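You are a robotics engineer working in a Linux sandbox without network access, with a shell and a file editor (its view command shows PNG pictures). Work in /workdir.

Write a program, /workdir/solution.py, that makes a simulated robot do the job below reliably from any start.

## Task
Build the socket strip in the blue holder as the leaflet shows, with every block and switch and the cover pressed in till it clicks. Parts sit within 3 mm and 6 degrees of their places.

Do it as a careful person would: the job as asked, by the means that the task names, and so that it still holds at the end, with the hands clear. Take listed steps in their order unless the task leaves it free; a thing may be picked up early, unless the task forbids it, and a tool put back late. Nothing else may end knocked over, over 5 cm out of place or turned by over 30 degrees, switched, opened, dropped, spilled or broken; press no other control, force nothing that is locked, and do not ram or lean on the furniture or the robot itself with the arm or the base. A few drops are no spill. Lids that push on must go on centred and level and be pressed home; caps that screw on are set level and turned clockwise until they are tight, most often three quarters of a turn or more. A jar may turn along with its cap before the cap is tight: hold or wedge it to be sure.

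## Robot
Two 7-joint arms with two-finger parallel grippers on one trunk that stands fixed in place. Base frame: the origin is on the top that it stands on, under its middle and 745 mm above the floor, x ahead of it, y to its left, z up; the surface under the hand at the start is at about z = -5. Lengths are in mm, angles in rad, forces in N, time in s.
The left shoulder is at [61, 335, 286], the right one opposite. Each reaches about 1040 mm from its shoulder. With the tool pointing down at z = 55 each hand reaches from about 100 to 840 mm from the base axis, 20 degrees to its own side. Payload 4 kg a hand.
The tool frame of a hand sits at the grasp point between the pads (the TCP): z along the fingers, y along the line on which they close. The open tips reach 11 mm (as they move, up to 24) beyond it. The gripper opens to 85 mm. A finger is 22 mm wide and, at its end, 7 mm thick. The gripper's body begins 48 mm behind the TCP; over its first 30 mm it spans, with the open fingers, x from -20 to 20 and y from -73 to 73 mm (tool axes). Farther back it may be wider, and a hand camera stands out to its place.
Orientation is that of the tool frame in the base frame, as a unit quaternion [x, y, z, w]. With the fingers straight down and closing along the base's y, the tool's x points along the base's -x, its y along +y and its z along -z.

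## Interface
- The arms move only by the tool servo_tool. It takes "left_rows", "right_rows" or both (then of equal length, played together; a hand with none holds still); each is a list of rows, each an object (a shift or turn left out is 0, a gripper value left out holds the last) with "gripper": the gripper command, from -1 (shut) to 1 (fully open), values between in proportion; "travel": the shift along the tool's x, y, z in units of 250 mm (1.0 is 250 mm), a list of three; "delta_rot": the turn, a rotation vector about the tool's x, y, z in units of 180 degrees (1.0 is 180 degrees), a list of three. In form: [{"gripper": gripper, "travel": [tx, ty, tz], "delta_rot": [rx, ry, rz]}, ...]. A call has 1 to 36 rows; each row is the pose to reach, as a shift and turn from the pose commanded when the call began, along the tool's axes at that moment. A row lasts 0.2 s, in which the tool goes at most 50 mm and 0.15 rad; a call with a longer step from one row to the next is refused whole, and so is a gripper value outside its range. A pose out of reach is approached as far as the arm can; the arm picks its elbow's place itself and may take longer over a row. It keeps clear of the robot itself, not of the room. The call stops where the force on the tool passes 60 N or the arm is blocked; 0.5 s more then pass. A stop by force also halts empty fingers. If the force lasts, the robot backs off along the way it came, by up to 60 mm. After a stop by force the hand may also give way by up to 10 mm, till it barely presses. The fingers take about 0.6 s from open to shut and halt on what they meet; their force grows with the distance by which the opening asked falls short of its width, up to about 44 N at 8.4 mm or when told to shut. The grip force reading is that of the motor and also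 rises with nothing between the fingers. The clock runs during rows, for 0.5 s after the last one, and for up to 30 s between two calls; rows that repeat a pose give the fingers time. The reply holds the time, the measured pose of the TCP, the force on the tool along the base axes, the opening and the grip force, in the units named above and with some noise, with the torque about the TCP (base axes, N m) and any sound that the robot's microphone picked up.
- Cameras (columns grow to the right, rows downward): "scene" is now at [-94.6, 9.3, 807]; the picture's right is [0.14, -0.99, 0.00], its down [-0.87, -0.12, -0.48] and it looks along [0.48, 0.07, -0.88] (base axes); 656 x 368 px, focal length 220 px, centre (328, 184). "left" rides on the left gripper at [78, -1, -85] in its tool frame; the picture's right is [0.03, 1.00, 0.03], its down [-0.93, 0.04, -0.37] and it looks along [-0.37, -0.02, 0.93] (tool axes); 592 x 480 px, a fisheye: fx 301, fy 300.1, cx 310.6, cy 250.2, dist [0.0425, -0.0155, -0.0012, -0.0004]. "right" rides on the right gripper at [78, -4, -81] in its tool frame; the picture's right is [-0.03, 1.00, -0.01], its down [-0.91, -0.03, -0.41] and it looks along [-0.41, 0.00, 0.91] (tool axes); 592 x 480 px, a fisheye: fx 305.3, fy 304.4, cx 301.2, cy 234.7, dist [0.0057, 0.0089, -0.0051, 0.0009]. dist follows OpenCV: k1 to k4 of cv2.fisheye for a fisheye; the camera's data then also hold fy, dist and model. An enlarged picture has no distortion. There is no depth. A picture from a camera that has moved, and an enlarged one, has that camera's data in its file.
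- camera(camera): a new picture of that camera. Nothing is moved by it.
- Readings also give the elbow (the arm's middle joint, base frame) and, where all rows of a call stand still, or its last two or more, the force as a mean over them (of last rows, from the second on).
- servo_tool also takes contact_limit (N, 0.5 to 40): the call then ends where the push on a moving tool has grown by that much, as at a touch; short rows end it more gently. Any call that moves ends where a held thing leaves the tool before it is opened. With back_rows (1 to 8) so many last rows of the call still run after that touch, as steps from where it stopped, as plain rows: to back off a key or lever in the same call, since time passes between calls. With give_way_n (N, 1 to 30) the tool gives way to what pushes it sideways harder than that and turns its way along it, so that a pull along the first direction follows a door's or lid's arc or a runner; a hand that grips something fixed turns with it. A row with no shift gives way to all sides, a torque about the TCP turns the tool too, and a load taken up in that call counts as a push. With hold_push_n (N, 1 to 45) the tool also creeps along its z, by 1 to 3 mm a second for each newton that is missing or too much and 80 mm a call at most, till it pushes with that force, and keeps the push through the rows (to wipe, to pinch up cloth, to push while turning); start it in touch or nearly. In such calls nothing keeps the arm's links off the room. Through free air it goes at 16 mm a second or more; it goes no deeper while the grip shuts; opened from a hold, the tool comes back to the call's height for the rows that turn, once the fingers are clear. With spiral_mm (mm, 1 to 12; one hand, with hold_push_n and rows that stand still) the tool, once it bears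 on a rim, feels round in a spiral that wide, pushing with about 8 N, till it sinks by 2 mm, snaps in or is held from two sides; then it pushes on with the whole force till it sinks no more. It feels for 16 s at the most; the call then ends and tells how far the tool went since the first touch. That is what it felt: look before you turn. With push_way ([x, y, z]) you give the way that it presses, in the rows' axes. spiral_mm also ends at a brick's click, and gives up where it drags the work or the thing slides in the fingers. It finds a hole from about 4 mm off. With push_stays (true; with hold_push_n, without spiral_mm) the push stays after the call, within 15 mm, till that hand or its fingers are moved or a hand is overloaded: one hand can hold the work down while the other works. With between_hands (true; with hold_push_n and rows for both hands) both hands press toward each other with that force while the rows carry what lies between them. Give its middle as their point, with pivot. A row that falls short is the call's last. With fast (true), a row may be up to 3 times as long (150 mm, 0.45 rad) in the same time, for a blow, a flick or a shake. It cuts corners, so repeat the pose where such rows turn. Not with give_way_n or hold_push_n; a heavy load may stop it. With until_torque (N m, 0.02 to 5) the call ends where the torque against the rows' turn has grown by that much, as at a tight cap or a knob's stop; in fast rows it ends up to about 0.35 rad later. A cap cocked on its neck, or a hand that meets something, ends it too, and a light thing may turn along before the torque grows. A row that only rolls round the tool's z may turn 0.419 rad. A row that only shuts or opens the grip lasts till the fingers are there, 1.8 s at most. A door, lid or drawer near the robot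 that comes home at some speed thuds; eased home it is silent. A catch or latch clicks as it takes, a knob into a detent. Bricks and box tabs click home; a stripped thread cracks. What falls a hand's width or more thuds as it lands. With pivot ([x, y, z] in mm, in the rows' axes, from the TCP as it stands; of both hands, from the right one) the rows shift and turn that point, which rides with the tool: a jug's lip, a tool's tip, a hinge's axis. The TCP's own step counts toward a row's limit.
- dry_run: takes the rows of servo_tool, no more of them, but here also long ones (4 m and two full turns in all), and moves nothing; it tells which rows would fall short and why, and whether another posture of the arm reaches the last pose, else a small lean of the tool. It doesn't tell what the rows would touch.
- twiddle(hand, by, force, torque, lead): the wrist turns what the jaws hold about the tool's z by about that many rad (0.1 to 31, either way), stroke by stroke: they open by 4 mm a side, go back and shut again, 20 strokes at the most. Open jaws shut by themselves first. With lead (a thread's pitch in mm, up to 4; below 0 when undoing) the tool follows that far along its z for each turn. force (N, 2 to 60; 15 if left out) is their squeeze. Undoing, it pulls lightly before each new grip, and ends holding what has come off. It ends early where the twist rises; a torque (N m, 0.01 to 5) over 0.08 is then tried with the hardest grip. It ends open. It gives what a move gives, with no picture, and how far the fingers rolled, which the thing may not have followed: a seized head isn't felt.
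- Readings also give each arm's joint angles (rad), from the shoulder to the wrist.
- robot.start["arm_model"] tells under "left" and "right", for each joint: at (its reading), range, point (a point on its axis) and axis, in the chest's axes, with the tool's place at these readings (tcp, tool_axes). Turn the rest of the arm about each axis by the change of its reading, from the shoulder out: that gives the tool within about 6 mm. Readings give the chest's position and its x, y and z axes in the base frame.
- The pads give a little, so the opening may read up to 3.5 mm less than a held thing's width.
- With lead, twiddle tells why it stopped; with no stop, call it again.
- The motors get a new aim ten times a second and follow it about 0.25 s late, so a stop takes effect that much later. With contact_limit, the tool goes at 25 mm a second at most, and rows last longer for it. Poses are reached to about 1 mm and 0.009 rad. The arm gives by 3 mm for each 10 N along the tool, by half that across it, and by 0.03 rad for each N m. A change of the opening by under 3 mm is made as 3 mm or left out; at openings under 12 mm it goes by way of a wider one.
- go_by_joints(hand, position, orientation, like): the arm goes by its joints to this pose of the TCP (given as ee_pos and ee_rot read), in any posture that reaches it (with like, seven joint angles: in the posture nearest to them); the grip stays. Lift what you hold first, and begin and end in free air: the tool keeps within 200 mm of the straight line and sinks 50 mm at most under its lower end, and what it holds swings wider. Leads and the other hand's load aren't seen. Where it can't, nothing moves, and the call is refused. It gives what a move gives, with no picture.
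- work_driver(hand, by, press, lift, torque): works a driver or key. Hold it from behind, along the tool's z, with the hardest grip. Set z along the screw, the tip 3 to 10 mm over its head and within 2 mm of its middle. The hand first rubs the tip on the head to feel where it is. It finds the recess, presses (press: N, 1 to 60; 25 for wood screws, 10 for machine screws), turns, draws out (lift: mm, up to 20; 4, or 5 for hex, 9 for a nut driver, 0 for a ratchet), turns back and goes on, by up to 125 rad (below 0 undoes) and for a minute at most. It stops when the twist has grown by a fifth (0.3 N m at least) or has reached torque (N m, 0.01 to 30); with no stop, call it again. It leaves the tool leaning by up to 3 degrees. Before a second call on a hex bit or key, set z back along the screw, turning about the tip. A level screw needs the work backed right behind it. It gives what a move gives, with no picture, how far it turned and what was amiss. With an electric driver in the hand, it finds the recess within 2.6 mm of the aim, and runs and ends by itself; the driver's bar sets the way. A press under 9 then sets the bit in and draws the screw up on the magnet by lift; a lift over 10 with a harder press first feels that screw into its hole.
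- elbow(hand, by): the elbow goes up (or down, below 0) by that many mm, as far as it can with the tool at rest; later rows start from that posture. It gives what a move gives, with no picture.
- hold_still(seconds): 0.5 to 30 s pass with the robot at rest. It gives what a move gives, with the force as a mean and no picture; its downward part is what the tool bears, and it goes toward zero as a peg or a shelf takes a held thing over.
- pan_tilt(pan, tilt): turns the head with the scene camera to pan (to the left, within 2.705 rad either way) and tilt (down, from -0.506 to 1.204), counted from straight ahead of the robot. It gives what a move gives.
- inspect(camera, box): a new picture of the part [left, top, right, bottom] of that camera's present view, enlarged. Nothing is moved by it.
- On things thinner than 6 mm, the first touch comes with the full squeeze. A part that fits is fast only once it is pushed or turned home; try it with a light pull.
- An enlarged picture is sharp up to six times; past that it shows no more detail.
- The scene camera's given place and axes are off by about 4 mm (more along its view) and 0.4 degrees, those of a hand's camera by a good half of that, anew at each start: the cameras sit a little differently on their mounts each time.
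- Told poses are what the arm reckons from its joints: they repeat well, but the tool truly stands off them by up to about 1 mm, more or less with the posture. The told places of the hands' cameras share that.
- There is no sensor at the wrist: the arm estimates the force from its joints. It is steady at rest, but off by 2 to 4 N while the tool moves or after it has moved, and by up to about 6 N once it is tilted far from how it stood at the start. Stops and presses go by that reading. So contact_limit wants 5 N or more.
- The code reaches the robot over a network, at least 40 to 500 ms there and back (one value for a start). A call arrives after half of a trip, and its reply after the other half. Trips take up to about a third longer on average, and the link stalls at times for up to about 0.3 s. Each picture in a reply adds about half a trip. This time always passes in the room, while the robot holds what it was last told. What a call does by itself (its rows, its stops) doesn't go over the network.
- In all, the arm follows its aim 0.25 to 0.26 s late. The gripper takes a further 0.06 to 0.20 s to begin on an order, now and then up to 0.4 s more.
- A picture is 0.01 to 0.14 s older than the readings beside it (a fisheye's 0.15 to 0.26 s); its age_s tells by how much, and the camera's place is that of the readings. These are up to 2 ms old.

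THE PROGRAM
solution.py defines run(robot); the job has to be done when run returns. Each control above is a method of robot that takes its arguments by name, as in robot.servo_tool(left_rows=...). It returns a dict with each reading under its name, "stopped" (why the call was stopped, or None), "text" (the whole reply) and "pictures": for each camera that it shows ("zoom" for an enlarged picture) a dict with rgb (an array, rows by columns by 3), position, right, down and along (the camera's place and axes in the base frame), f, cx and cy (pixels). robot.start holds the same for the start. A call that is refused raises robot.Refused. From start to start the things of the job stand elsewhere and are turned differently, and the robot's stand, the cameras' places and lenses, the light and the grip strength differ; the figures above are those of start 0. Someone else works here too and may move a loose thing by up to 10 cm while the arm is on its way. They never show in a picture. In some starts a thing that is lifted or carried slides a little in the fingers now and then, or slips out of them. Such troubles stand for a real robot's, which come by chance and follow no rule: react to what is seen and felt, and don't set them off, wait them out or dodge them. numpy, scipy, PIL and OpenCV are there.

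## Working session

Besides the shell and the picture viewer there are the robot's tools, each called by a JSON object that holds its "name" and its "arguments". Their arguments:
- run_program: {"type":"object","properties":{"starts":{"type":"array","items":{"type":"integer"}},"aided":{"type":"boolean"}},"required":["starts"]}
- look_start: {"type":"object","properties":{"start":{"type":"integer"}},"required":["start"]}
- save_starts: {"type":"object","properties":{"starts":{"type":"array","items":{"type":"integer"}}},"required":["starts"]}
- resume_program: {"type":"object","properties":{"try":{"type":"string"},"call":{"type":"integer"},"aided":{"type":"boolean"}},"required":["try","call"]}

Start 0 reads:
time: 0.0
left_ee_pos: [446.7, 498.1, 327.8]
left_ee_rot: [0.0, 1.0, 0.0, 0.0]
left_wrist_force: [0.0, 0.0, 0.0]
left_wrist_torque: [0.0, 0.0, 0.0]
left_width: 85.2
left_gripper_force: 0.0
left_joint angles: [0.232, 0.34, 0.916, 1.497, -0.271, 1.438, -2.449]
left_elbow: [203.0, 304.0, 681.0]
right_ee_pos: [372.5, 50.7, 252.5]
right_ee_rot: [0.0, 1.0, 0.0, 0.0]
right_wrist_force: [0.0, 0.0, 0.0]
right_wrist_torque: [0.0, 0.0, 0.0]
right_width: 85.2
right_gripper_force: 0.0
right_joint angles: [0.827, 0.482, -0.087, 1.405, 0.042, 1.257, 2.225]
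right_elbow: [195.9, -190.0, 658.8]
chest position: [0.0, 0.1, 285.9]
chest axes: [[1.0, 0.0002, 0.0], [-0.0002, 1.0, 0.0], [0.0, 0.0, 1.0]]
head pan, tilt: [0.141, 1.066]
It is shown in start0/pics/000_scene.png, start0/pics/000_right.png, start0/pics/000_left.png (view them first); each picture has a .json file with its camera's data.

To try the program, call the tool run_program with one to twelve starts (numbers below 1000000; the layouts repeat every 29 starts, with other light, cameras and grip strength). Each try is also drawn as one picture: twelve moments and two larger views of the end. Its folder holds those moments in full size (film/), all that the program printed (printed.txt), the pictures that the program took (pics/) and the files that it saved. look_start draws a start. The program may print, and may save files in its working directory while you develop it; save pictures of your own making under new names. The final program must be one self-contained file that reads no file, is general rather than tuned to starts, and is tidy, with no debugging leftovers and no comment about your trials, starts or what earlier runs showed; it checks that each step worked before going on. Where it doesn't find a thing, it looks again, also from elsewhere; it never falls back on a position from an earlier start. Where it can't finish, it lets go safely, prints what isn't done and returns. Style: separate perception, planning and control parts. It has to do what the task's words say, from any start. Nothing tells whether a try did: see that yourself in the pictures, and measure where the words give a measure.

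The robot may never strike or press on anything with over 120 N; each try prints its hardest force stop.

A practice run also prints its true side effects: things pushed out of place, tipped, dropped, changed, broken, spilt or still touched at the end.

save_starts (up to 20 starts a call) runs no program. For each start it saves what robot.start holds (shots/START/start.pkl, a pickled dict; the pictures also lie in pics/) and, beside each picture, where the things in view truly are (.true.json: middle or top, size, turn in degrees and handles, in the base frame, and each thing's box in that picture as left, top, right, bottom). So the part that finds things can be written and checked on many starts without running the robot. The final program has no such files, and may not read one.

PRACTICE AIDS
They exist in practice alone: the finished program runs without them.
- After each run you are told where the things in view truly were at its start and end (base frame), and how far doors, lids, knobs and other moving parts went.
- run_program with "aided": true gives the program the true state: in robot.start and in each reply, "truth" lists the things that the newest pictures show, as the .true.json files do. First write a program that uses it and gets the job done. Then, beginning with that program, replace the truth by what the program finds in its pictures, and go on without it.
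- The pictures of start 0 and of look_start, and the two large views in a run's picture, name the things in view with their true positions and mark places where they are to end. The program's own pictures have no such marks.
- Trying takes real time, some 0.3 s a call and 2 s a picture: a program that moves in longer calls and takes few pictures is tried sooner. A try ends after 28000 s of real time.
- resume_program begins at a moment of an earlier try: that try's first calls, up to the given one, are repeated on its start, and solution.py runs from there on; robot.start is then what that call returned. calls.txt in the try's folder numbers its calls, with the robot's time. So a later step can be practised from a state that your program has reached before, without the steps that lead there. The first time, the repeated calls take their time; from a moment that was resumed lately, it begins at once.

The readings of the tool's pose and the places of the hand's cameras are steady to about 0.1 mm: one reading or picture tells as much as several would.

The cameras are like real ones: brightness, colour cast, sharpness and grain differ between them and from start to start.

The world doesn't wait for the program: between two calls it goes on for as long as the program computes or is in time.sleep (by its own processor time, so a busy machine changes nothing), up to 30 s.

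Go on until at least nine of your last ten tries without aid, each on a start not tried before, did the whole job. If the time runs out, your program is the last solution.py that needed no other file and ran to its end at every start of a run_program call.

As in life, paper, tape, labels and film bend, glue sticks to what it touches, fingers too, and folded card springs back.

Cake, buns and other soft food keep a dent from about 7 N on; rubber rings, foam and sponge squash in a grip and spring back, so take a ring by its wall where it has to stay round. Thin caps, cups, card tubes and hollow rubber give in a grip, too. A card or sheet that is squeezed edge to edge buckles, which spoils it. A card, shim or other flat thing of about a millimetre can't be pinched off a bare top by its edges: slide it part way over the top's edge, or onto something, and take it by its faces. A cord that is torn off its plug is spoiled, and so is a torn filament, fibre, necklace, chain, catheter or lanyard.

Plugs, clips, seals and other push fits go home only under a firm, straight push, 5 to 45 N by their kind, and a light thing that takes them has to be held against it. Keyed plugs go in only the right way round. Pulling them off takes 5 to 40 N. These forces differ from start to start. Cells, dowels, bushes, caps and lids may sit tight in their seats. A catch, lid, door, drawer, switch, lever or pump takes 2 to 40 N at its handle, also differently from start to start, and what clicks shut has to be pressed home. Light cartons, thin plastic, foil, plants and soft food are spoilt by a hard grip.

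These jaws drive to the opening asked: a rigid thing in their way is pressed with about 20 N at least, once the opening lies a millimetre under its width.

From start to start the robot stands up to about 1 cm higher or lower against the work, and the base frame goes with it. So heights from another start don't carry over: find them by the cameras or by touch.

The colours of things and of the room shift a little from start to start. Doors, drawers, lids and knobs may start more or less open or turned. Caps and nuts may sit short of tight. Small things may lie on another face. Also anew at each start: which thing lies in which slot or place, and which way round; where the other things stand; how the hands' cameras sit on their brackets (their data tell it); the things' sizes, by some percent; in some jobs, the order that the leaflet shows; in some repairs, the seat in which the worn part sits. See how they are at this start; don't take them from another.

```bash
cd /workdir; ls -laR . | head -50; for f in start0/pics/*.json; do echo $f; cat $f; echo; done; nproc; free -g; python3 -V
```

```text
.:
total 16
drwxr-xr-x  4 agent agent 4096 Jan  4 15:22 .
drwxr-xr-x 22 root  root  4096 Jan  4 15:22 ..
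drwxr-xr-x  2 agent agent 4096 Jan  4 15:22 pics
drwxr-xr-x  3 agent agent 4096 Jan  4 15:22 start0

./pics:
total 8
drwxr-xr-x 2 agent agent 4096 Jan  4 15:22 .
drwxr-xr-x 4 agent agent 4096 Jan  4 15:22 ..

./start0:
total 12
drwxr-xr-x 3 agent agent 4096 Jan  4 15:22 .
drwxr-xr-x 4 agent agent 4096 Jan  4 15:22 ..
drwxr-xr-x 2 agent agent 4096 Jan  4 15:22 pics

./start0/pics:
total 1192
drwxr-xr-x 2 agent agent   4096 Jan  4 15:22 .
drwxr-xr-x 3 agent agent   4096 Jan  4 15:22 ..
-rw-r--r-- 1 agent agent    273 Jan  1  1970 000_left.json
-rw-r--r-- 1 agent agent 423020 Jan  1  1970 000_left.png
-rw-r--r-- 1 agent agent    271 Jan  1  1970 000_right.json
-rw-r--r-- 1 agent agent 411564 Jan  1  1970 000_right.png
-rw-r--r-- 1 agent agent    193 Jan  1  1970 000_scene.json
-rw-r--r-- 1 agent agent 357811 Jan  1  1970 000_scene.png
start0/pics/000_left.json
{"position": [367.9, 497.1, 412.8], "right": [-0.027, 0.9992, -0.0298], "down": [0.9292, 0.036, 0.3678], "along": [0.3686, -0.0177, -0.9294], "f": 301.0, "cx": 310.6, "cy": 250.2, "fy": 300.1, "dist": [0.0425, -0.0155, -0.0012, -0.0004], "model": "fisheye", "age_s": 0.201}
start0/pics/000_right.json
{"position": [295.7, 46.7, 332.8], "right": [0.0285, 0.9995, 0.0127], "down": [0.9108, -0.0312, 0.4116], "along": [0.4118, -0.0001, -0.9112], "f": 305.3, "cx": 301.2, "cy": 234.7, "fy": 304.4, "dist": [0.0057, 0.0089, -0.0051, 0.0009], "model": "fisheye", "age_s": 0.203}
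start0/pics/000_scene.json
{"position": [-94.6, 9.3, 807.0], "right": [0.1415, -0.9899, 0.0], "down": [-0.8666, -0.1239, -0.4834], "along": [0.4785, 0.0684, -0.8754], "f": 219.6, "cx": 328.0, "cy": 184.0, "age_s": 0.047}
2
               total        used        free      shared  buff/cache   available
Mem:               3           0           3           0           0           3
Swap:              0           0           0
Python 3.13.15
```

View /workdir/start0/pics/000_scene.png

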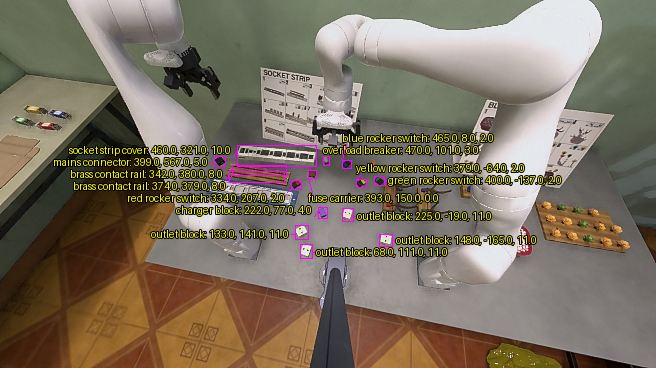

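View /workdir/start0/pics/000_right.png

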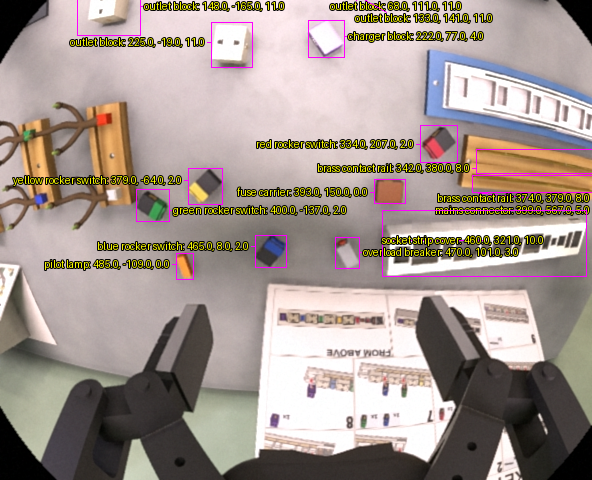

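View /workdir/start0/pics/000_left.png

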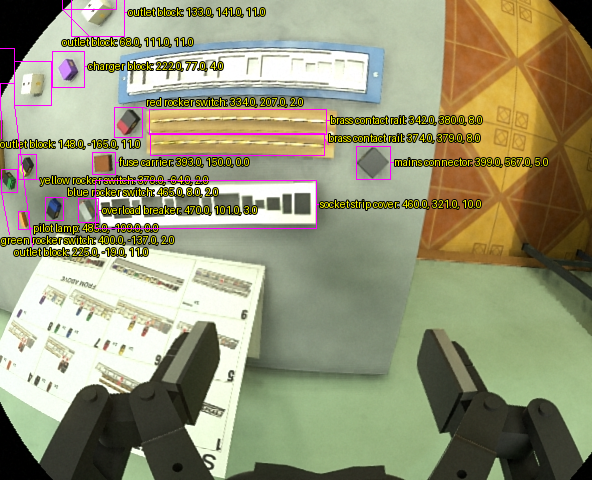

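{"name": "save_starts", "arguments": {"starts": [0,1,2,3,4,5,6,7,8,9,10,11]}}

```text
shots/0: start.pkl, pics/000_scene.true.json, pics/000_right.true.json, pics/000_left.true.json
shots/1: start.pkl, pics/000_scene.true.json, pics/000_right.true.json, pics/000_left.true.json
shots/2: start.pkl, pics/000_scene.true.json, pics/000_right.true.json, pics/000_left.true.json
shots/3: start.pkl, pics/000_scene.true.json, pics/000_right.true.json, pics/000_left.true.json
shots/4: start.pkl, pics/000_scene.true.json, pics/000_right.true.json, pics/000_left.true.json
shots/5: start.pkl, pics/000_scene.true.json, pics/000_right.true.json, pics/000_left.true.json
shots/6: start.pkl, pics/000_scene.true.json, pics/000_right.true.json, pics/000_left.true.json
shots/7: start.pkl, pics/000_scene.true.json, pics/000_right.true.json, pics/000_left.true.json
shots/8: start.pkl, pics/000_scene.true.json, pics/000_right.true.json, pics/000_left.true.json
shots/9: start.pkl, pics/000_scene.true.json, pics/000_right.true.json, pics/000_left.true.json
shots/10: start.pkl, pics/000_scene.true.json, pics/000_right.true.json, pics/000_left.true.json
shots/11: start.pkl, pics/000_scene.true.json, pics/000_right.true.json, pics/000_left.true.json
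```

{"name": "look_start", "arguments": {"start": 1}}

```text
time: 0.0
left_ee_pos: [392.4, 558.0, 326.2]
left_ee_rot: [0.0, 1.0, 0.001, 0.0]
left_wrist_force: [0.0, 0.0, 0.0]
left_wrist_torque: [0.0, 0.0, 0.0]
left_width: 85.2
left_gripper_force: 0.1
left_joint angles: [-0.222, 0.232, 0.492, 1.552, -0.11, 1.382, -2.419]
left_elbow: [156.0, 358.0, 695.0]
right_ee_pos: [375.9, 9.8, 261.5]
right_ee_rot: [0.0, 1.0, 0.0, 0.0]
right_wrist_force: [0.0, 0.0, 0.0]
right_wrist_torque: [0.0, 0.0, 0.0]
right_width: 85.2
right_gripper_force: 0.1
right_joint angles: [0.806, 0.407, -0.019, 1.492, 0.007, 1.243, 2.316]
right_elbow: [178.9, -213.9, 672.1]
chest position: [0.0, -0.1, 285.7]
chest axes: [[1.0, -0.0004, 0.0], [0.0004, 1.0, 0.0], [0.0, 0.0, 1.0]]
head pan, tilt: [0.347, 1.129]
pictures: runs/002_start1/pics/000_scene.png, runs/002_start1/pics/000_right.png, runs/002_start1/pics/000_left.png
```

```bash
cd /workdir; cat shots/0/pics/000_scene.true.json; echo; python3 -c "
import pickle
d=pickle.load(open('shots/0/start.pkl','rb'))
for k,v in d.items():
    if k=='pictures':
        for c,p in v.items(): print(c,{a:(b if a!='rgb' else b.shape) for a,b in p.items()})
    else: print(k,repr(v))
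"; pip list 2>/dev/null
```

```text
{"time_s": 0.0, "things": [{"name": "brass contact rail", "centre": [342.0, 380.0, 8.0], "size": [244.0, 2.0, 19.0], "yaw": -92.0, "tilt": 0, "foot_top_z": [-2.0, 17.0], "box": [229, 171, 284, 182]}, {"name": "brass contact rail", "centre": [374.0, 379.0, 8.0], "size": [244.0, 2.0, 19.0], "yaw": -92.0, "tilt": 0, "foot_top_z": [-2.0, 17.0], "box": [232, 165, 286, 175]}, {"name": "mains connector", "centre": [399.0, 567.0, 5.0], "size": [21.0, 28.0, 32.0], "yaw": -165.0, "tilt": 90, "foot_top_z": [-5.0, 15.0], "box": [214, 156, 225, 166]}, {"name": "fuse carrier", "centre": [393.0, 150.0, 0.0], "size": [11.0, 26.0, 32.0], "yaw": -99.0, "tilt": 90, "foot_top_z": [-5.0, 6.0], "box": [308, 170, 316, 178]}, {"name": "overload breaker", "centre": [470.0, 101.0, 3.0], "size": [17.0, 17.0, 35.0], "yaw": -153.0, "tilt": 90, "foot_top_z": [-5.0, 12.0], "box": [323, 156, 329, 165]}, {"name": "pilot lamp", "centre": [485.0, -109.0, 0.0], "size": [11.0, 11.0, 32.0], "yaw": -103.0, "tilt": 90, "foot_top_z": [-5.0, 6.0]}, {"name": "red rocker switch", "centre": [334.0, 207.0, 2.0], "size": [14.0, 23.0, 35.0], "yaw": -47.0, "tilt": 90, "foot_top_z": [-5.0, 9.0], "box": [291, 180, 301, 189]}, {"name": "outlet block", "centre": [68.0, 111.0, 11.0], "size": [36.0, 30.0, 32.0], "yaw": -10.0, "tilt": 0, "foot_top_z": [-5.0, 27.0], "box": [300, 244, 312, 258]}, {"name": "yellow rocker switch", "centre": [379.0, -64.0, 2.0], "size": [14.0, 23.0, 35.0], "yaw": -51.0, "tilt": 90, "foot_top_z": [-5.0, 9.0], "box": [356, 179, 366, 187]}, {"name": "outlet block", "centre": [148.0, -165.0, 11.0], "size": [36.0, 30.0, 32.0], "yaw": -98.0, "tilt": 0, "foot_top_z": [-5.0, 27.0], "box": [379, 234, 392, 246]}, {"name": "green rocker switch", "centre": [400.0, -137.0,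 2.0], "size": [14.0, 23.0, 35.0], "yaw": 53.0, "tilt": 90, "foot_top_z": [-5.0, 9.0], "box": [374, 176, 384, 185]}, {"name": "outlet block", "centre": [133.0, 141.0, 11.0], "size": [36.0, 30.0, 32.0], "yaw": -52.0, "tilt": 0, "foot_top_z": [-5.0, 27.0], "box": [295, 225, 308, 239]}, {"name": "blue rocker switch", "centre": [465.0, 8.0, 2.0], "size": [14.0, 23.0, 35.0], "yaw": 140.0, "tilt": 90, "foot_top_z": [-5.0, 9.0], "box": [342, 160, 351, 168]}, {"name": "outlet block", "centre": [225.0, -19.0, 11.0], "size": [36.0, 30.0, 32.0], "yaw": -11.0, "tilt": 0, "foot_top_z": [-5.0, 27.0], "box": [342, 208, 353, 221]}, {"name": "charger block", "centre": [222.0, 77.0, 4.0], "size": [19.0, 23.0, 32.0], "yaw": 39.0, "tilt": 90, "foot_top_z": [-5.0, 13.0], "box": [318, 207, 327, 218]}, {"name": "socket strip cover", "centre": [460.0, 321.0, 10.0], "size": [343.0, 54.0, 31.0], "yaw": -88.0, "tilt": 0, "foot_top_z": [-5.0, 26.0], "box": [237, 145, 316, 166]}]}
stopped None
text 'time: 0.0\nleft_ee_pos: [446.7, 498.1, 327.8]\nleft_ee_rot: [0.0, 1.0, 0.0, 0.0]\nleft_wrist_force: [0.0, 0.0, 0.0]\nleft_wrist_torque: [0.0, 0.0, 0.0]\nleft_width: 85.2\nleft_gripper_force: 0.0\nleft_joint angles: [0.232, 0.34, 0.916, 1.497, -0.271, 1.438, -2.449]\nleft_elbow: [203.0, 304.0, 681.0]\nright_ee_pos: [372.5, 50.7, 252.5]\nright_ee_rot: [0.0, 1.0, 0.0, 0.0]\nright_wrist_force: [0.0, 0.0, 0.0]\nright_wrist_torque: [0.0, 0.0, 0.0]\nright_width: 85.2\nright_gripper_force: 0.0\nright_joint angles: [0.827, 0.482, -0.087, 1.405, 0.042, 1.257, 2.225]\nright_elbow: [195.9, -190.0, 658.8]\nchest position: [0.0, 0.1, 285.9]\nchest axes: [[1.0, 0.0002, 0.0], [-0.0002, 1.0, 0.0], [0.0, 0.0, 1.0]]\nhead pan, tilt: [0.141, 1.066]'
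time 0.0
left_ee_pos [446.7, 498.1, 327.8]
left_ee_rot [0.0, 1.0, 0.0, 0.0]
left_wrist_force [0.0, 0.0, 0.0]
left_wrist_torque [0.0, 0.0, 0.0]
left_width 85.2
left_gripper_force 0.0
left_joint angles [0.232, 0.34, 0.916, 1.497, -0.271, 1.438, -2.449]
left_elbow [203.0, 304.0, 681.0]
right_ee_pos [372.5, 50.7, 252.5]
right_ee_rot [0.0, 1.0, 0.0, 0.0]
right_wrist_force [0.0, 0.0, 0.0]
right_wrist_torque [0.0, 0.0, 0.0]
right_width 85.2
right_gripper_force 0.0
right_joint angles [0.827, 0.482, -0.087, 1.405, 0.042, 1.257, 2.225]
right_elbow [195.9, -190.0, 658.8]
chest position [0.0, 0.1, 285.9]
chest axes [[1.0, 0.0002, 0.0], [-0.0002, 1.0, 0.0], [0.0, 0.0, 1.0]]
head pan, tilt [0.141, 1.066]
scene {'position': array([-94.6,   9.3, 807. ]), 'right': array([ 0.1415, -0.9899,  0.    ]), 'down': array([-0.8666, -0.1239, -0.4834]), 'along': array([ 0.4785,  0.0684, -0.8754]), 'f': 219.6, 'cx': 328.0, 'cy': 184.0, 'age_s': 0.047, 'rgb': (368, 656, 3)}
right {'position': array([295.7,  46.7, 332.8]), 'right': array([0.0285, 0.9995, 0.0127]), 'down': array([ 0.9108, -0.0312,  0.4116]), 'along': array([ 4.118e-01, -1.000e-04, -9.112e-01]), 'f': 305.3, 'cx': 301.2, 'cy': 234.7, 'fy': 304.4, 'dist': array([ 0.0057,  0.0089, -0.0051,  0.0009]), 'model': 'fisheye', 'age_s': 0.203, 'rgb': (480, 592, 3)}
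left {'position': array([367.9, 497.1, 412.8]), 'right': array([-0.027 ,  0.9992, -0.0298]), 'down': array([0.9292, 0.036 , 0.3678]), 'along': array([ 0.3686, -0.0177, -0.9294]), 'f': 301.0, 'cx': 310.6, 'cy': 250.2, 'fy': 300.1, 'dist': array([ 0.0425, -0.0155, -0.0012, -0.0004]), 'model': 'fisheye', 'age_s': 0.201, 'rgb': (480, 592, 3)}
arm_model {'left': {'at': [0.23143, 0.34034, 0.9156, 1.49679, -0.27035, 1.4378, -2.44905], 'range': [[-3.05433, 3.05433], [-2.19911, 2.19911], [-3.05433, 3.05433], [0.03491, 2.53073], [-3.05433, 3.05433], [-2.04204, 2.04204], [-3.05433, 3.05433]], 'point': [[60.0, 330.0, -128.3], [61.2, 335.2, 0.0], [131.1, 325.3, 198.3], [203.2, 304.4, 395.0], [365.9, 431.3, 365.5], [446.8, 498.2, 351.4], [446.9, 498.0, 184.0]], 'axis': [[0.0, 0.0, -1.0], [0.2293, 0.9734, 0.0], [0.3249, -0.0765, 0.9426], [-0.5878, 0.7645, 0.2647], [0.7629, 0.6327, -0.1331], [-0.6383, 0.7698, 0.0], [-0.0004, -0.0004, -1.0]], 'slides': [False, False, False, False, False, False, False], 'tcp': [446.8, 498.0, 41.9], 'tool_axes': [[-1.0, 0.0002, 0.0004], [0.0002, 1.0, -0.0004], [-0.0004, -0.0004, -1.0]]}, 'right': {'at': [0.82659, 0.48223, -0.08657, 1.40482, 0.04224, 1.25646, 2.22564], 'range': [[-3.05433, 3.05433], [-2.19911, 2.19911], [-3.05433, 3.05433], [0.03491, 2.53073], [-3.05433, 3.05433], [-2.04204, 2.04204], [-3.05433, 3.05433]], 'point': [[60.0, -330.0, -128.3], [64.0, -333.6, 0.0], [134.7, -266.2, 186.4], [195.8, -190.5, 373.1], [311.5, -29.3, 308.9], [372.7, 50.7, 276.1], [372.5, 50.8, 108.6]], 'axis': [[0.0, 0.0, 1.0], [-0.7356, 0.6774, 0.0], [-0.3142, -0.3411, -0.8859], [-0.7847, 0.6186, 0.0401], [-0.5789, -0.7545, 0.3093], [-0.7934, 0.6088, -0.0001], [0.0, 0.0001, 1.0]], 'slides': [False, False, False, False, False, False, False], 'tcp': [372.5, 50.8, -33.4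], 'tool_axes': [[-1.0, -0.0003, 0.0], [-0.0003, 1.0, -0.0001], [0.0, -0.0001, -1.0]]}}
```

View /workdir/runs/002_start1/pics/000_scene.png

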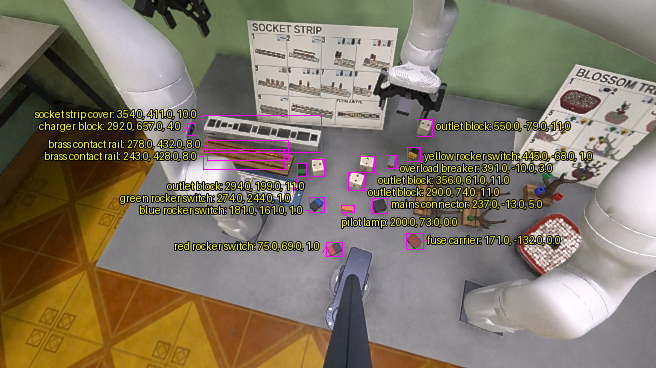

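```bash
cd /workdir; cat > tab.py <<'E'
import json,glob,sys,pickle
for s in map(int,sys.argv[1:]):
    th={}
    for f in glob.glob(f'shots/{s}/pics/*.true.json'):
        for t in json.load(open(f))['things']:
            th[(t['name'],tuple(t['centre']))]=t
    d=pickle.load(open(f'shots/{s}/start.pkl','rb'))
    print('START',s,d['left_ee_pos'],d['right_ee_pos'],d['head pan, tilt'],d['pictures']['scene']['f'],d['pictures']['scene']['rgb'].shape,d['pictures']['left']['f'],d['pictures']['left']['rgb'].shape)
    for k in sorted(th):
        t=th[k]; print('  ',{a:b for a,b in t.items() if a!='box'}.values())
E
python3 tab.py 0 1 2 3 4 5 | sed 's/dict_values//'
```

```text
START 0 [446.7, 498.1, 327.8] [372.5, 50.7, 252.5] [0.141, 1.066] 219.6 (368, 656, 3) 301.0 (480, 592, 3)
   (['blue rocker switch', [465.0, 8.0, 2.0], [14.0, 23.0, 35.0], 140.0, 90, [-5.0, 9.0]])
   (['brass contact rail', [342.0, 380.0, 8.0], [244.0, 2.0, 19.0], -92.0, 0, [-2.0, 17.0]])
   (['brass contact rail', [374.0, 379.0, 8.0], [244.0, 2.0, 19.0], -92.0, 0, [-2.0, 17.0]])
   (['charger block', [222.0, 77.0, 4.0], [19.0, 23.0, 32.0], 39.0, 90, [-5.0, 13.0]])
   (['fuse carrier', [393.0, 150.0, 0.0], [11.0, 26.0, 32.0], -99.0, 90, [-5.0, 6.0]])
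   (['green rocker switch', [400.0, -137.0, 2.0], [14.0, 23.0, 35.0], 53.0, 90, [-5.0, 9.0]])
   (['mains connector', [399.0, 567.0, 5.0], [21.0, 28.0, 32.0], -165.0, 90, [-5.0, 15.0]])
   (['outlet block', [68.0, 111.0, 11.0], [36.0, 30.0, 32.0], -10.0, 0, [-5.0, 27.0]])
   (['outlet block', [133.0, 141.0, 11.0], [36.0, 30.0, 32.0], -52.0, 0, [-5.0, 27.0]])
   (['outlet block', [148.0, -165.0, 11.0], [36.0, 30.0, 32.0], -98.0, 0, [-5.0, 27.0]])
   (['outlet block', [225.0, -19.0, 11.0], [36.0, 30.0, 32.0], -11.0, 0, [-5.0, 27.0]])
   (['overload breaker', [470.0, 101.0, 3.0], [17.0, 17.0, 35.0], -153.0, 90, [-5.0, 12.0]])
   (['pilot lamp', [485.0, -109.0, 0.0], [11.0, 11.0, 32.0], -103.0, 90, [-5.0, 6.0]])
   (['red rocker switch', [334.0, 207.0, 2.0], [14.0, 23.0, 35.0], -47.0, 90, [-5.0, 9.0]])
   (['socket strip cover', [460.0, 321.0, 10.0], [343.0, 54.0, 31.0], -88.0, 0, [-5.0, 26.0]])
   (['yellow rocker switch', [379.0, -64.0, 2.0], [14.0, 23.0, 35.0], -51.0, 90, [-5.0, 9.0]])
START 1 [392.4, 558.0, 326.2] [375.9, 9.8, 261.5] [0.347, 1.129] 291.5 (368, 656, 3) 314.3 (480, 592, 3)
   (['blue rocker switch', [181.0, 161.0, 1.0], [15.0, 25.0, 38.0], -27.0, 90, [-7.0, 9.0]])
   (['brass contact rail', [243.0, 428.0, 8.0], [267.0, 2.0, 21.0], -84.0, 0, [-2.0, 18.0]])
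   (['brass contact rail', [278.0, 432.0, 8.0], [267.0, 2.0, 21.0], -84.0, 0, [-2.0, 18.0]])
   (['charger block', [292.0, 657.0, 4.0], [21.0, 25.0, 35.0], 26.0, 90, [-7.0, 14.0]])
   (['fuse carrier', [171.0, -132.0, 0.0], [12.0, 29.0, 35.0], 11.0, 90, [-7.0, 6.0]])
   (['green rocker switch', [274.0, 244.0, 1.0], [15.0, 25.0, 38.0], -159.0, 90, [-7.0, 9.0]])
   (['mains connector', [237.0, -13.0, 5.0], [23.0, 31.0, 35.0], -63.0, 90, [-7.0, 16.0]])
   (['outlet block', [290.0, 74.0, 11.0], [39.0, 33.0, 35.0], -91.0, 0, [-7.0, 28.0]])
   (['outlet block', [294.0, 199.0, 11.0], [39.0, 33.0, 35.0], -149.0, 0, [-7.0, 28.0]])
   (['outlet block', [356.0, 61.0, 11.0], [39.0, 33.0, 35.0], 96.0, 0, [-7.0, 28.0]])
   (['outlet block', [550.0, -79.0, 11.0], [39.0, 33.0, 35.0], 176.0, 0, [-7.0, 28.0]])
   (['overload breaker', [391.0, -10.0, 3.0], [18.0, 18.0, 38.0], -178.0, 90, [-7.0, 12.0]])
   (['pilot lamp', [200.0, 73.0, 0.0], [12.0, 12.0, 35.0], 57.0, 90, [-7.0, 6.0]])
   (['red rocker switch', [75.0, 69.0, 1.0], [15.0, 25.0, 38.0], 137.0, 90, [-7.0, 9.0]])
   (['socket strip cover', [354.0, 411.0, 10.0], [375.0, 60.0, 34.0], -80.0, 0, [-7.0, 27.0]])
   (['yellow rocker switch', [445.0, -68.0, 1.0], [15.0, 25.0, 38.0], 169.0, 90, [-7.0, 9.0]])
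START 2 [399.3, 455.3, 324.7] [371.6, 60.4, 270.0] [0.134, 1.155] 253.3 (368, 656, 3) 282.4 (480, 592, 3)
   (['blue rocker switch', [462.0, 14.0, -1.0], [15.0, 25.0, 38.0], 50.0, 90, [-9.0, 6.0]])
   (['brass contact rail', [335.0, 375.0, 5.0], [267.0, 2.0, 21.0], -95.0, 0, [-5.0, 16.0]])
   (['brass contact rail', [369.0, 372.0, 5.0], [267.0, 2.0, 21.0], -95.0, 0, [-5.0, 16.0]])
   (['charger block', [531.0, -95.0, 1.0], [21.0, 25.0, 35.0], 138.0, 90, [-9.0, 12.0]])
   (['fuse carrier', [201.0, 99.0, -3.0], [12.0, 29.0, 35.0], 175.0, 90, [-9.0, 3.0]])
   (['green rocker switch', [312.0, 83.0, -1.0], [15.0, 25.0, 38.0], 38.0, 90, [-9.0, 6.0]])
   (['mains connector', [259.0, 12.0, 2.0], [23.0, 31.0, 35.0], 93.0, 90, [-9.0, 14.0]])
   (['outlet block', [19.0, 145.0, 8.0], [39.0, 33.0, 35.0], -100.0, 0, [-9.0, 26.0]])
   (['outlet block', [427.0, 147.0, 8.0], [39.0, 33.0, 35.0], -51.0, 0, [-9.0, 26.0]])
   (['outlet block', [459.0, -216.0, 8.0], [39.0, 33.0, 35.0], 100.0, 0, [-9.0, 26.0]])
   (['outlet block', [502.0, 401.0, 8.0], [39.0, 33.0, 35.0], -8.0, 0, [-9.0, 26.0]])
   (['overload breaker', [431.0, -59.0, 0.0], [18.0, 18.0, 38.0], -179.0, 90, [-9.0, 10.0]])
   (['pilot lamp', [143.0, -86.0, -3.0], [12.0, 12.0, 35.0], -152.0, 90, [-9.0, 3.0]])
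   (['red rocker switch', [325.0, -101.0, -1.0], [15.0, 25.0, 38.0], -99.0, 90, [-9.0, 6.0]])
   (['socket strip cover', [426.0, 387.0, 8.0], [375.0, 60.0, 34.0], -92.0, 0, [-9.0, 25.0]])
   (['yellow rocker switch', [376.0, 110.0, -1.0], [15.0, 25.0, 38.0], 105.0, 90, [-9.0, 6.0]])
START 3 [414.1, 470.2, 330.9] [373.9, 38.3, 295.2] [0.295, 1.065] 226.9 (368, 656, 3) 298.9 (480, 592, 3)
   (['blue rocker switch', [197.0, 109.0, 7.0], [15.0, 25.0, 38.0], -113.0, 90, [0.0, 15.0]])
   (['brass contact rail', [344.0, 375.0, 14.0], [267.0, 2.0, 21.0], -90.0, 0, [4.0, 24.0]])
   (['brass contact rail', [379.0, 375.0, 14.0], [267.0, 2.0, 21.0], -90.0, 0, [4.0, 24.0]])
   (['charger block', [331.0, 140.0, 10.0], [21.0, 25.0, 35.0], -144.0, 90, [0.0, 20.0]])
   (['fuse carrier', [125.0, 259.0, 6.0], [12.0, 29.0, 35.0], 95.0, 90, [0.0, 12.0]])
   (['green rocker switch', [410.0, 122.0, 7.0], [15.0, 25.0, 38.0], -162.0, 90, [0.0, 15.0]])
   (['mains connector', [314.0, 63.0, 11.0], [23.0, 31.0, 35.0], -177.0, 90, [0.0, 22.0]])
   (['outlet block', [107.0, 77.0, 17.0], [39.0, 33.0, 35.0], -179.0, 0, [0.0, 34.0]])
   (['outlet block', [247.0, -1.0, 17.0], [39.0, 33.0, 35.0], -82.0, 0, [0.0, 34.0]])
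   (['outlet block', [349.0, 592.0, 17.0], [39.0, 33.0, 35.0], -36.0, 0, [0.0, 34.0]])
   (['outlet block', [473.0, -236.0, 17.0], [39.0, 33.0, 35.0], -148.0, 0, [0.0, 34.0]])
   (['overload breaker', [329.0, -5.0, 9.0], [18.0, 18.0, 38.0], -92.0, 90, [0.0, 18.0]])
   (['pilot lamp', [189.0, 211.0, 6.0], [12.0, 12.0, 35.0], -130.0, 90, [0.0, 12.0]])
   (['red rocker switch', [415.0, 179.0, 7.0], [15.0, 25.0, 38.0], 42.0, 90, [0.0, 15.0]])
   (['socket strip cover', [466.0, 411.0, 16.0], [375.0, 60.0, 34.0], -96.0, 0, [0.0, 33.0]])
   (['yellow rocker switch', [465.0, 34.0, 7.0], [15.0, 25.0, 38.0], 62.0, 90, [0.0, 15.0]])
START 4 [482.6, 400.2, 305.8] [375.6, -18.4, 313.8] [0.508, 1.0] 224.1 (368, 656, 3) 278.5 (480, 592, 3)
   (['blue rocker switch', [279.0, -186.0, 2.0], [15.0, 24.0, 37.0], 69.0, 90, [-5.0, 10.0]])
   (['brass contact rail', [316.0, 274.0, 9.0], [261.0, 2.0, 20.0], -86.0, 0, [-1.0, 19.0]])
   (['brass contact rail', [350.0, 276.0, 9.0], [261.0, 2.0, 20.0], -86.0, 0, [-1.0, 19.0]])
   (['charger block', [348.0, -44.0, 5.0], [20.0, 24.0, 34.0], 2.0, 90, [-5.0, 15.0]])
   (['fuse carrier', [143.0, -50.0, 1.0], [12.0, 28.0, 34.0], -112.0, 90, [-5.0, 7.0]])
   (['green rocker switch', [324.0, 61.0, 2.0], [15.0, 24.0, 37.0], 108.0, 90, [-5.0, 10.0]])
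   (['mains connector', [299.0, -8.0, 6.0], [22.0, 30.0, 34.0], -29.0, 90, [-5.0, 17.0]])
   (['outlet block', [156.0, 470.0, 12.0], [38.0, 32.0, 34.0], 123.0, 0, [-5.0, 29.0]])
   (['outlet block', [164.0, -164.0, 12.0], [38.0, 32.0, 34.0], 2.0, 0, [-5.0, 29.0]])
   (['outlet block', [405.0, -190.0, 12.0], [38.0, 32.0, 34.0], 66.0, 0, [-5.0, 29.0]])
   (['outlet block', [405.0, 10.0, 12.0], [38.0, 32.0, 34.0], -140.0, 0, [-5.0, 29.0]])
   (['overload breaker', [154.0, 20.0, 4.0], [18.0, 18.0, 37.0], -7.0, 90, [-5.0, 13.0]])
   (['pilot lamp', [110.0, 60.0, 1.0], [12.0, 12.0, 34.0], -129.0, 90, [-5.0, 7.0]])
   (['red rocker switch', [255.0, -26.0, 2.0], [15.0, 24.0, 37.0], -59.0, 90, [-5.0, 10.0]])
   (['socket strip cover', [414.0, 247.0, 11.0], [367.0, 58.0, 33.0], -88.0, 0, [-5.0, 28.0]])
   (['yellow rocker switch', [249.0, -234.0, 2.0], [15.0, 24.0, 37.0], 159.0, 90, [-5.0, 10.0]])
START 5 [535.6, 92.4, 237.6] [472.6, -412.1, 319.3] [-0.239, 0.956] 255.6 (368, 656, 3) 320.1 (480, 592, 3)
   (['blue rocker switch', [450.0, -193.0, -2.0], [15.0, 25.0, 38.0], -157.0, 90, [-9.0, 6.0]])
   (['brass contact rail', [333.0, 110.0, 5.0], [267.0, 2.0, 21.0], -92.0, 0, [-5.0, 15.0]])
   (['brass contact rail', [367.0, 109.0, 5.0], [267.0, 2.0, 21.0], -92.0, 0, [-5.0, 15.0]])
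   (['charger block', [269.0, -302.0, 1.0], [21.0, 25.0, 35.0], 85.0, 90, [-9.0, 11.0]])
   (['fuse carrier', [478.0, -402.0, -3.0], [12.0, 29.0, 35.0], -38.0, 90, [-9.0, 3.0]])
   (['green rocker switch', [203.0, -137.0, -2.0], [15.0, 25.0, 38.0], 18.0, 90, [-9.0, 6.0]])
   (['mains connector', [245.0, -212.0, 2.0], [23.0, 31.0, 35.0], 100.0, 90, [-9.0, 13.0]])
   (['outlet block', [339.0, -259.0, 8.0], [39.0, 33.0, 35.0], -130.0, 0, [-9.0, 26.0]])
   (['outlet block', [345.0, -185.0, 8.0], [39.0, 33.0, 35.0], 11.0, 0, [-9.0, 26.0]])
   (['outlet block', [364.0, 316.0, 8.0], [39.0, 33.0, 35.0], 2.0, 0, [-9.0, 26.0]])
   (['outlet block', [457.0, -243.0, 8.0], [39.0, 33.0, 35.0], 179.0, 0, [-9.0, 26.0]])
   (['overload breaker', [133.0, -195.0, 0.0], [18.0, 18.0, 38.0], 131.0, 90, [-9.0, 9.0]])
   (['pilot lamp', [485.0, -340.0, -3.0], [12.0, 12.0, 35.0], 179.0, 90, [-9.0, 3.0]])
   (['red rocker switch', [130.0, -80.0, -2.0], [15.0, 25.0, 38.0], -91.0, 90, [-9.0, 6.0]])
   (['socket strip cover', [444.0, 84.0, 8.0], [375.0, 60.0, 34.0], -89.0, 0, [-9.0, 25.0]])
   (['yellow rocker switch', [374.0, -302.0, -2.0], [15.0, 25.0, 38.0], 16.0, 90, [-9.0, 6.0]])
```

```bash
cd /workdir; python3 -c "
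import pickle,numpy as np,cv2
ims=[]
for s in range(12):
    d=pickle.load(open(f'shots/{s}/start.pkl','rb'))
    ims.append(d['pictures']['scene']['rgb'])
m=np.vstack([np.hstack(ims[i*3:i*3+3]) for i in range(4)])
cv2.imwrite('/tmp/m.png',m[...,::-1])
"
```

```text
(no output)
```

View /tmp/m.png

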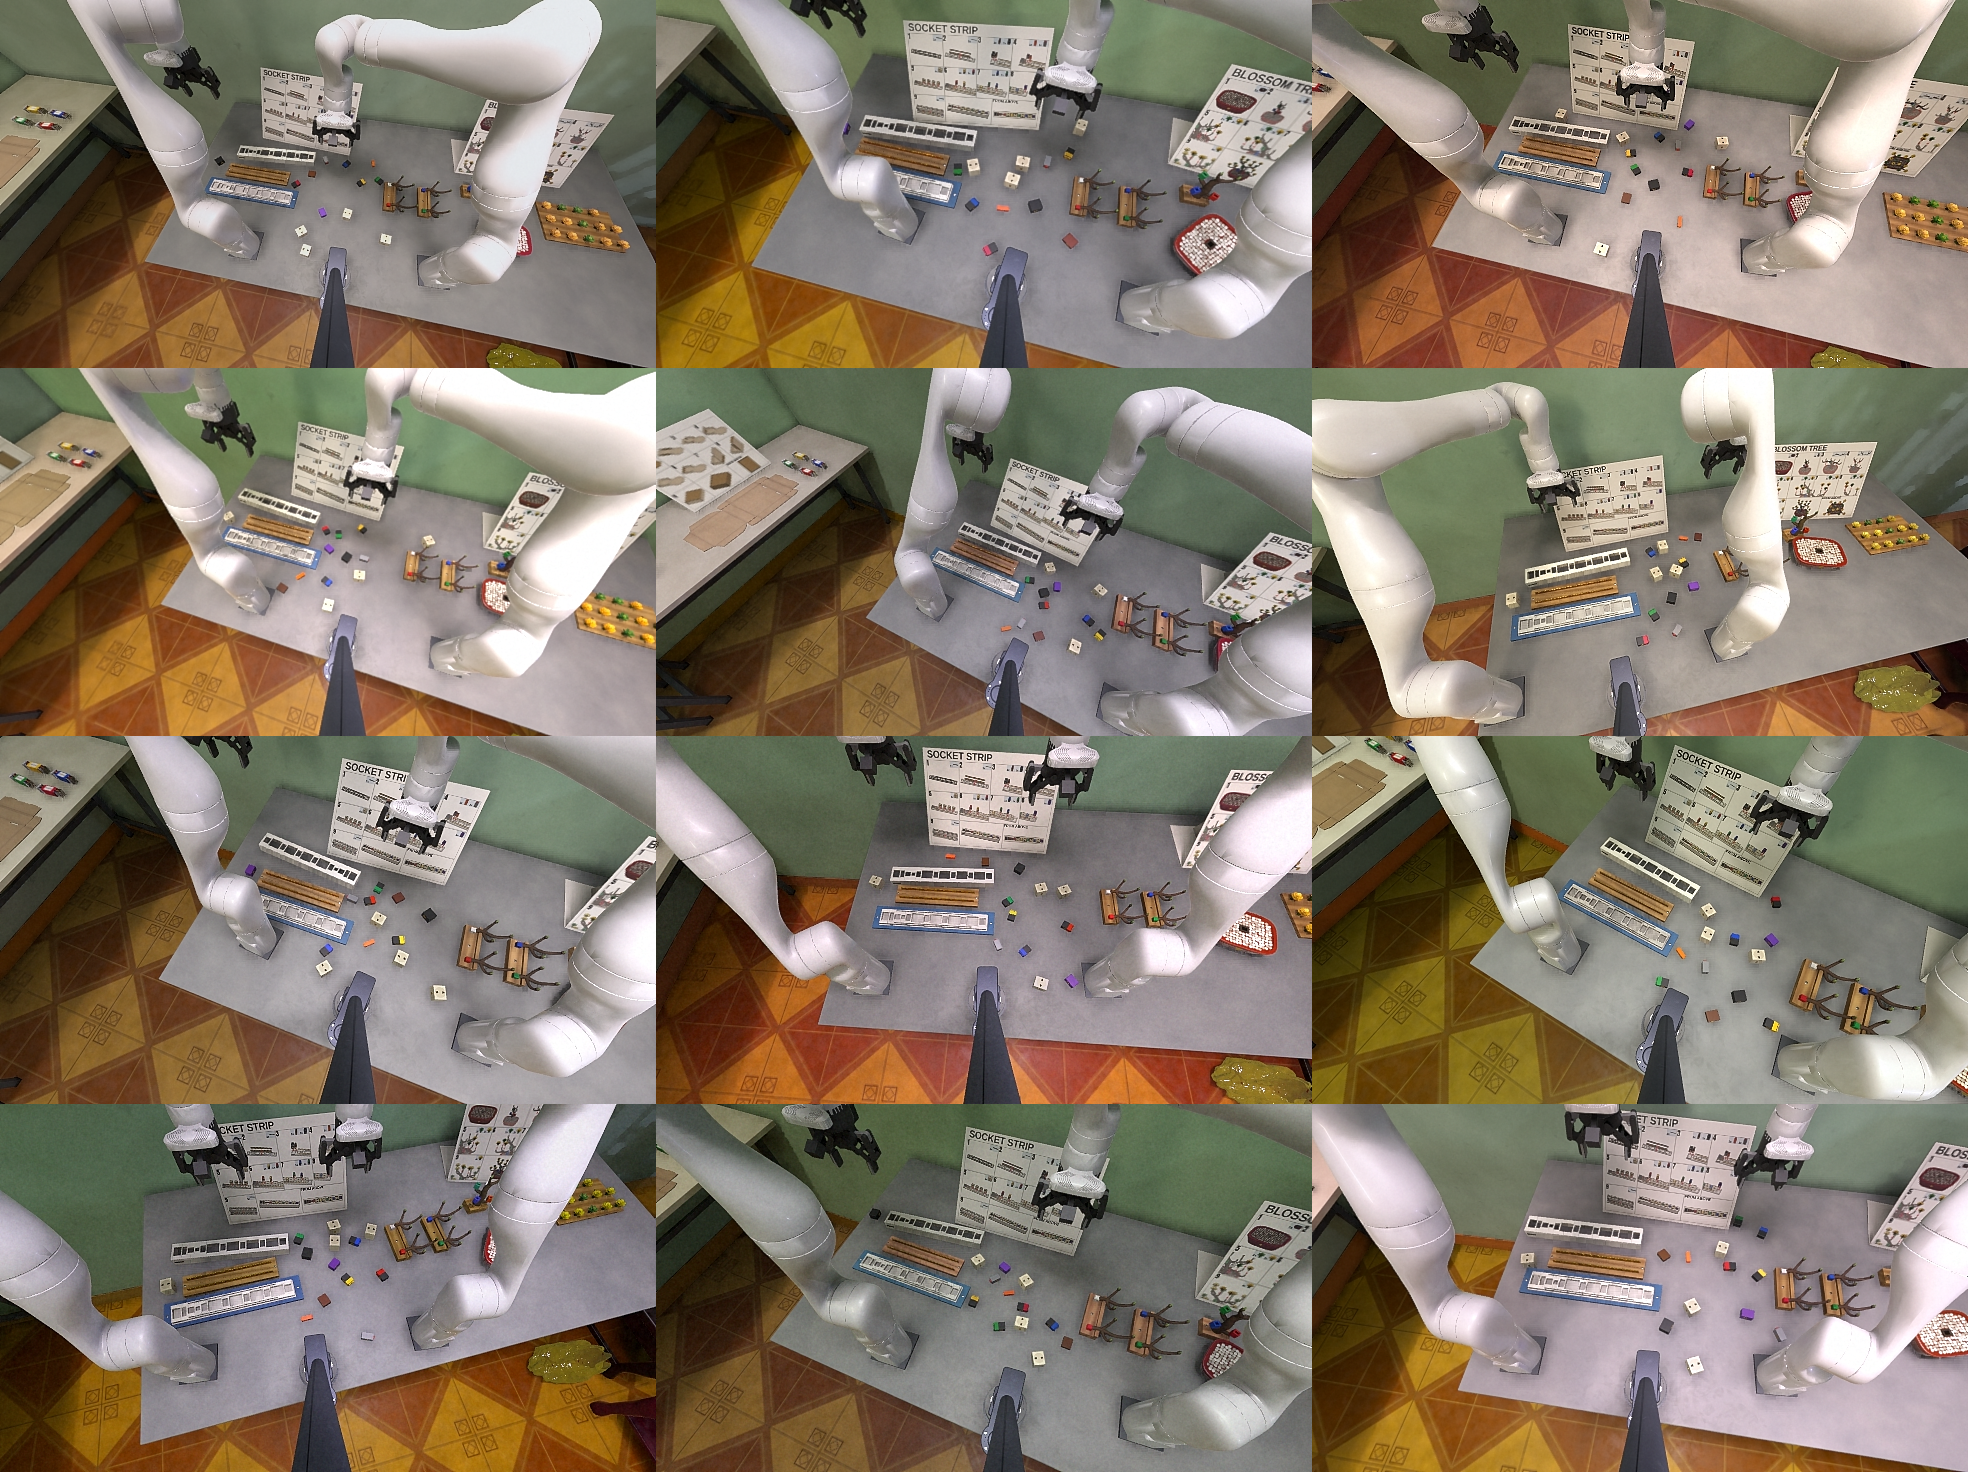

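```bash
cd /workdir; mkdir -p dev; cat > solution.py <<'E'
import numpy as np, pickle
from scipy.spatial.transform import Rotation as Rot
DOWN=np.diag([-1.,1,-1])
class R:
    def __init__(s,robot): s.r=robot; s.last=robot.start; s.n=0
    def pose(s,h): return np.array(s.last[h+'_ee_pos']),Rot.from_quat(s.last[h+'_ee_rot']).as_matrix()
    def move(s,h,p,Rm=DOWN,g=None):
        p0,R0=s.pose(h); d=R0.T@(np.array(p,float)-p0); rv=Rot.from_matrix(R0.T@Rm).as_rotvec()
        n=int(max(np.linalg.norm(d)/45,np.linalg.norm(rv)/0.14))+1
        rows=[dict(travel=list(d*(i+1)/n/250),delta_rot=list(rv*(i+1)/n/np.pi)) for i in range(n)]
        rows.append(rows[-1])
        s.last=s.r.servo_tool(**{h+'_rows':rows}); print(s.last['text'], list(s.last.get('pictures',{}).keys()))
    def save(s,name,rep):
        pickle.dump(rep,open(name+'.pkl','wb'))
def run(robot):
    r=R(robot)
    print(robot.start.get('truth'))
    r.move('right',[350,-250,350])
    rep=robot.pan_tilt(pan=0.25,tilt=0.75); print(rep['text'],rep['pictures'].keys())
    rep=robot.camera(camera='scene'); r.save('a0',rep); print(rep['text'])
    rep=robot.inspect(camera='scene',box=[268,134,388,234]); r.save('a1',rep); print(rep['text'],{k:(v if k!='rgb' else v.shape) for k,v in rep['pictures']['zoom'].items()})
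    r.move('left',[330,380,200],Rot.from_euler('y',22,degrees=True).as_matrix()@DOWN)
    rep=robot.camera(camera='left'); r.save('a2',rep)
    rep=robot.inspect(camera='left',box=[100,130,310,370]); r.save('a3',rep); print(rep['text'],{k:(v if k!='rgb' else v.shape) for k,v in rep['pictures']['zoom'].items()})
    rep=robot.inspect(camera='left',box=[310,130,520,370]); r.save('a4',rep)
E
```

```text
(no output)
```

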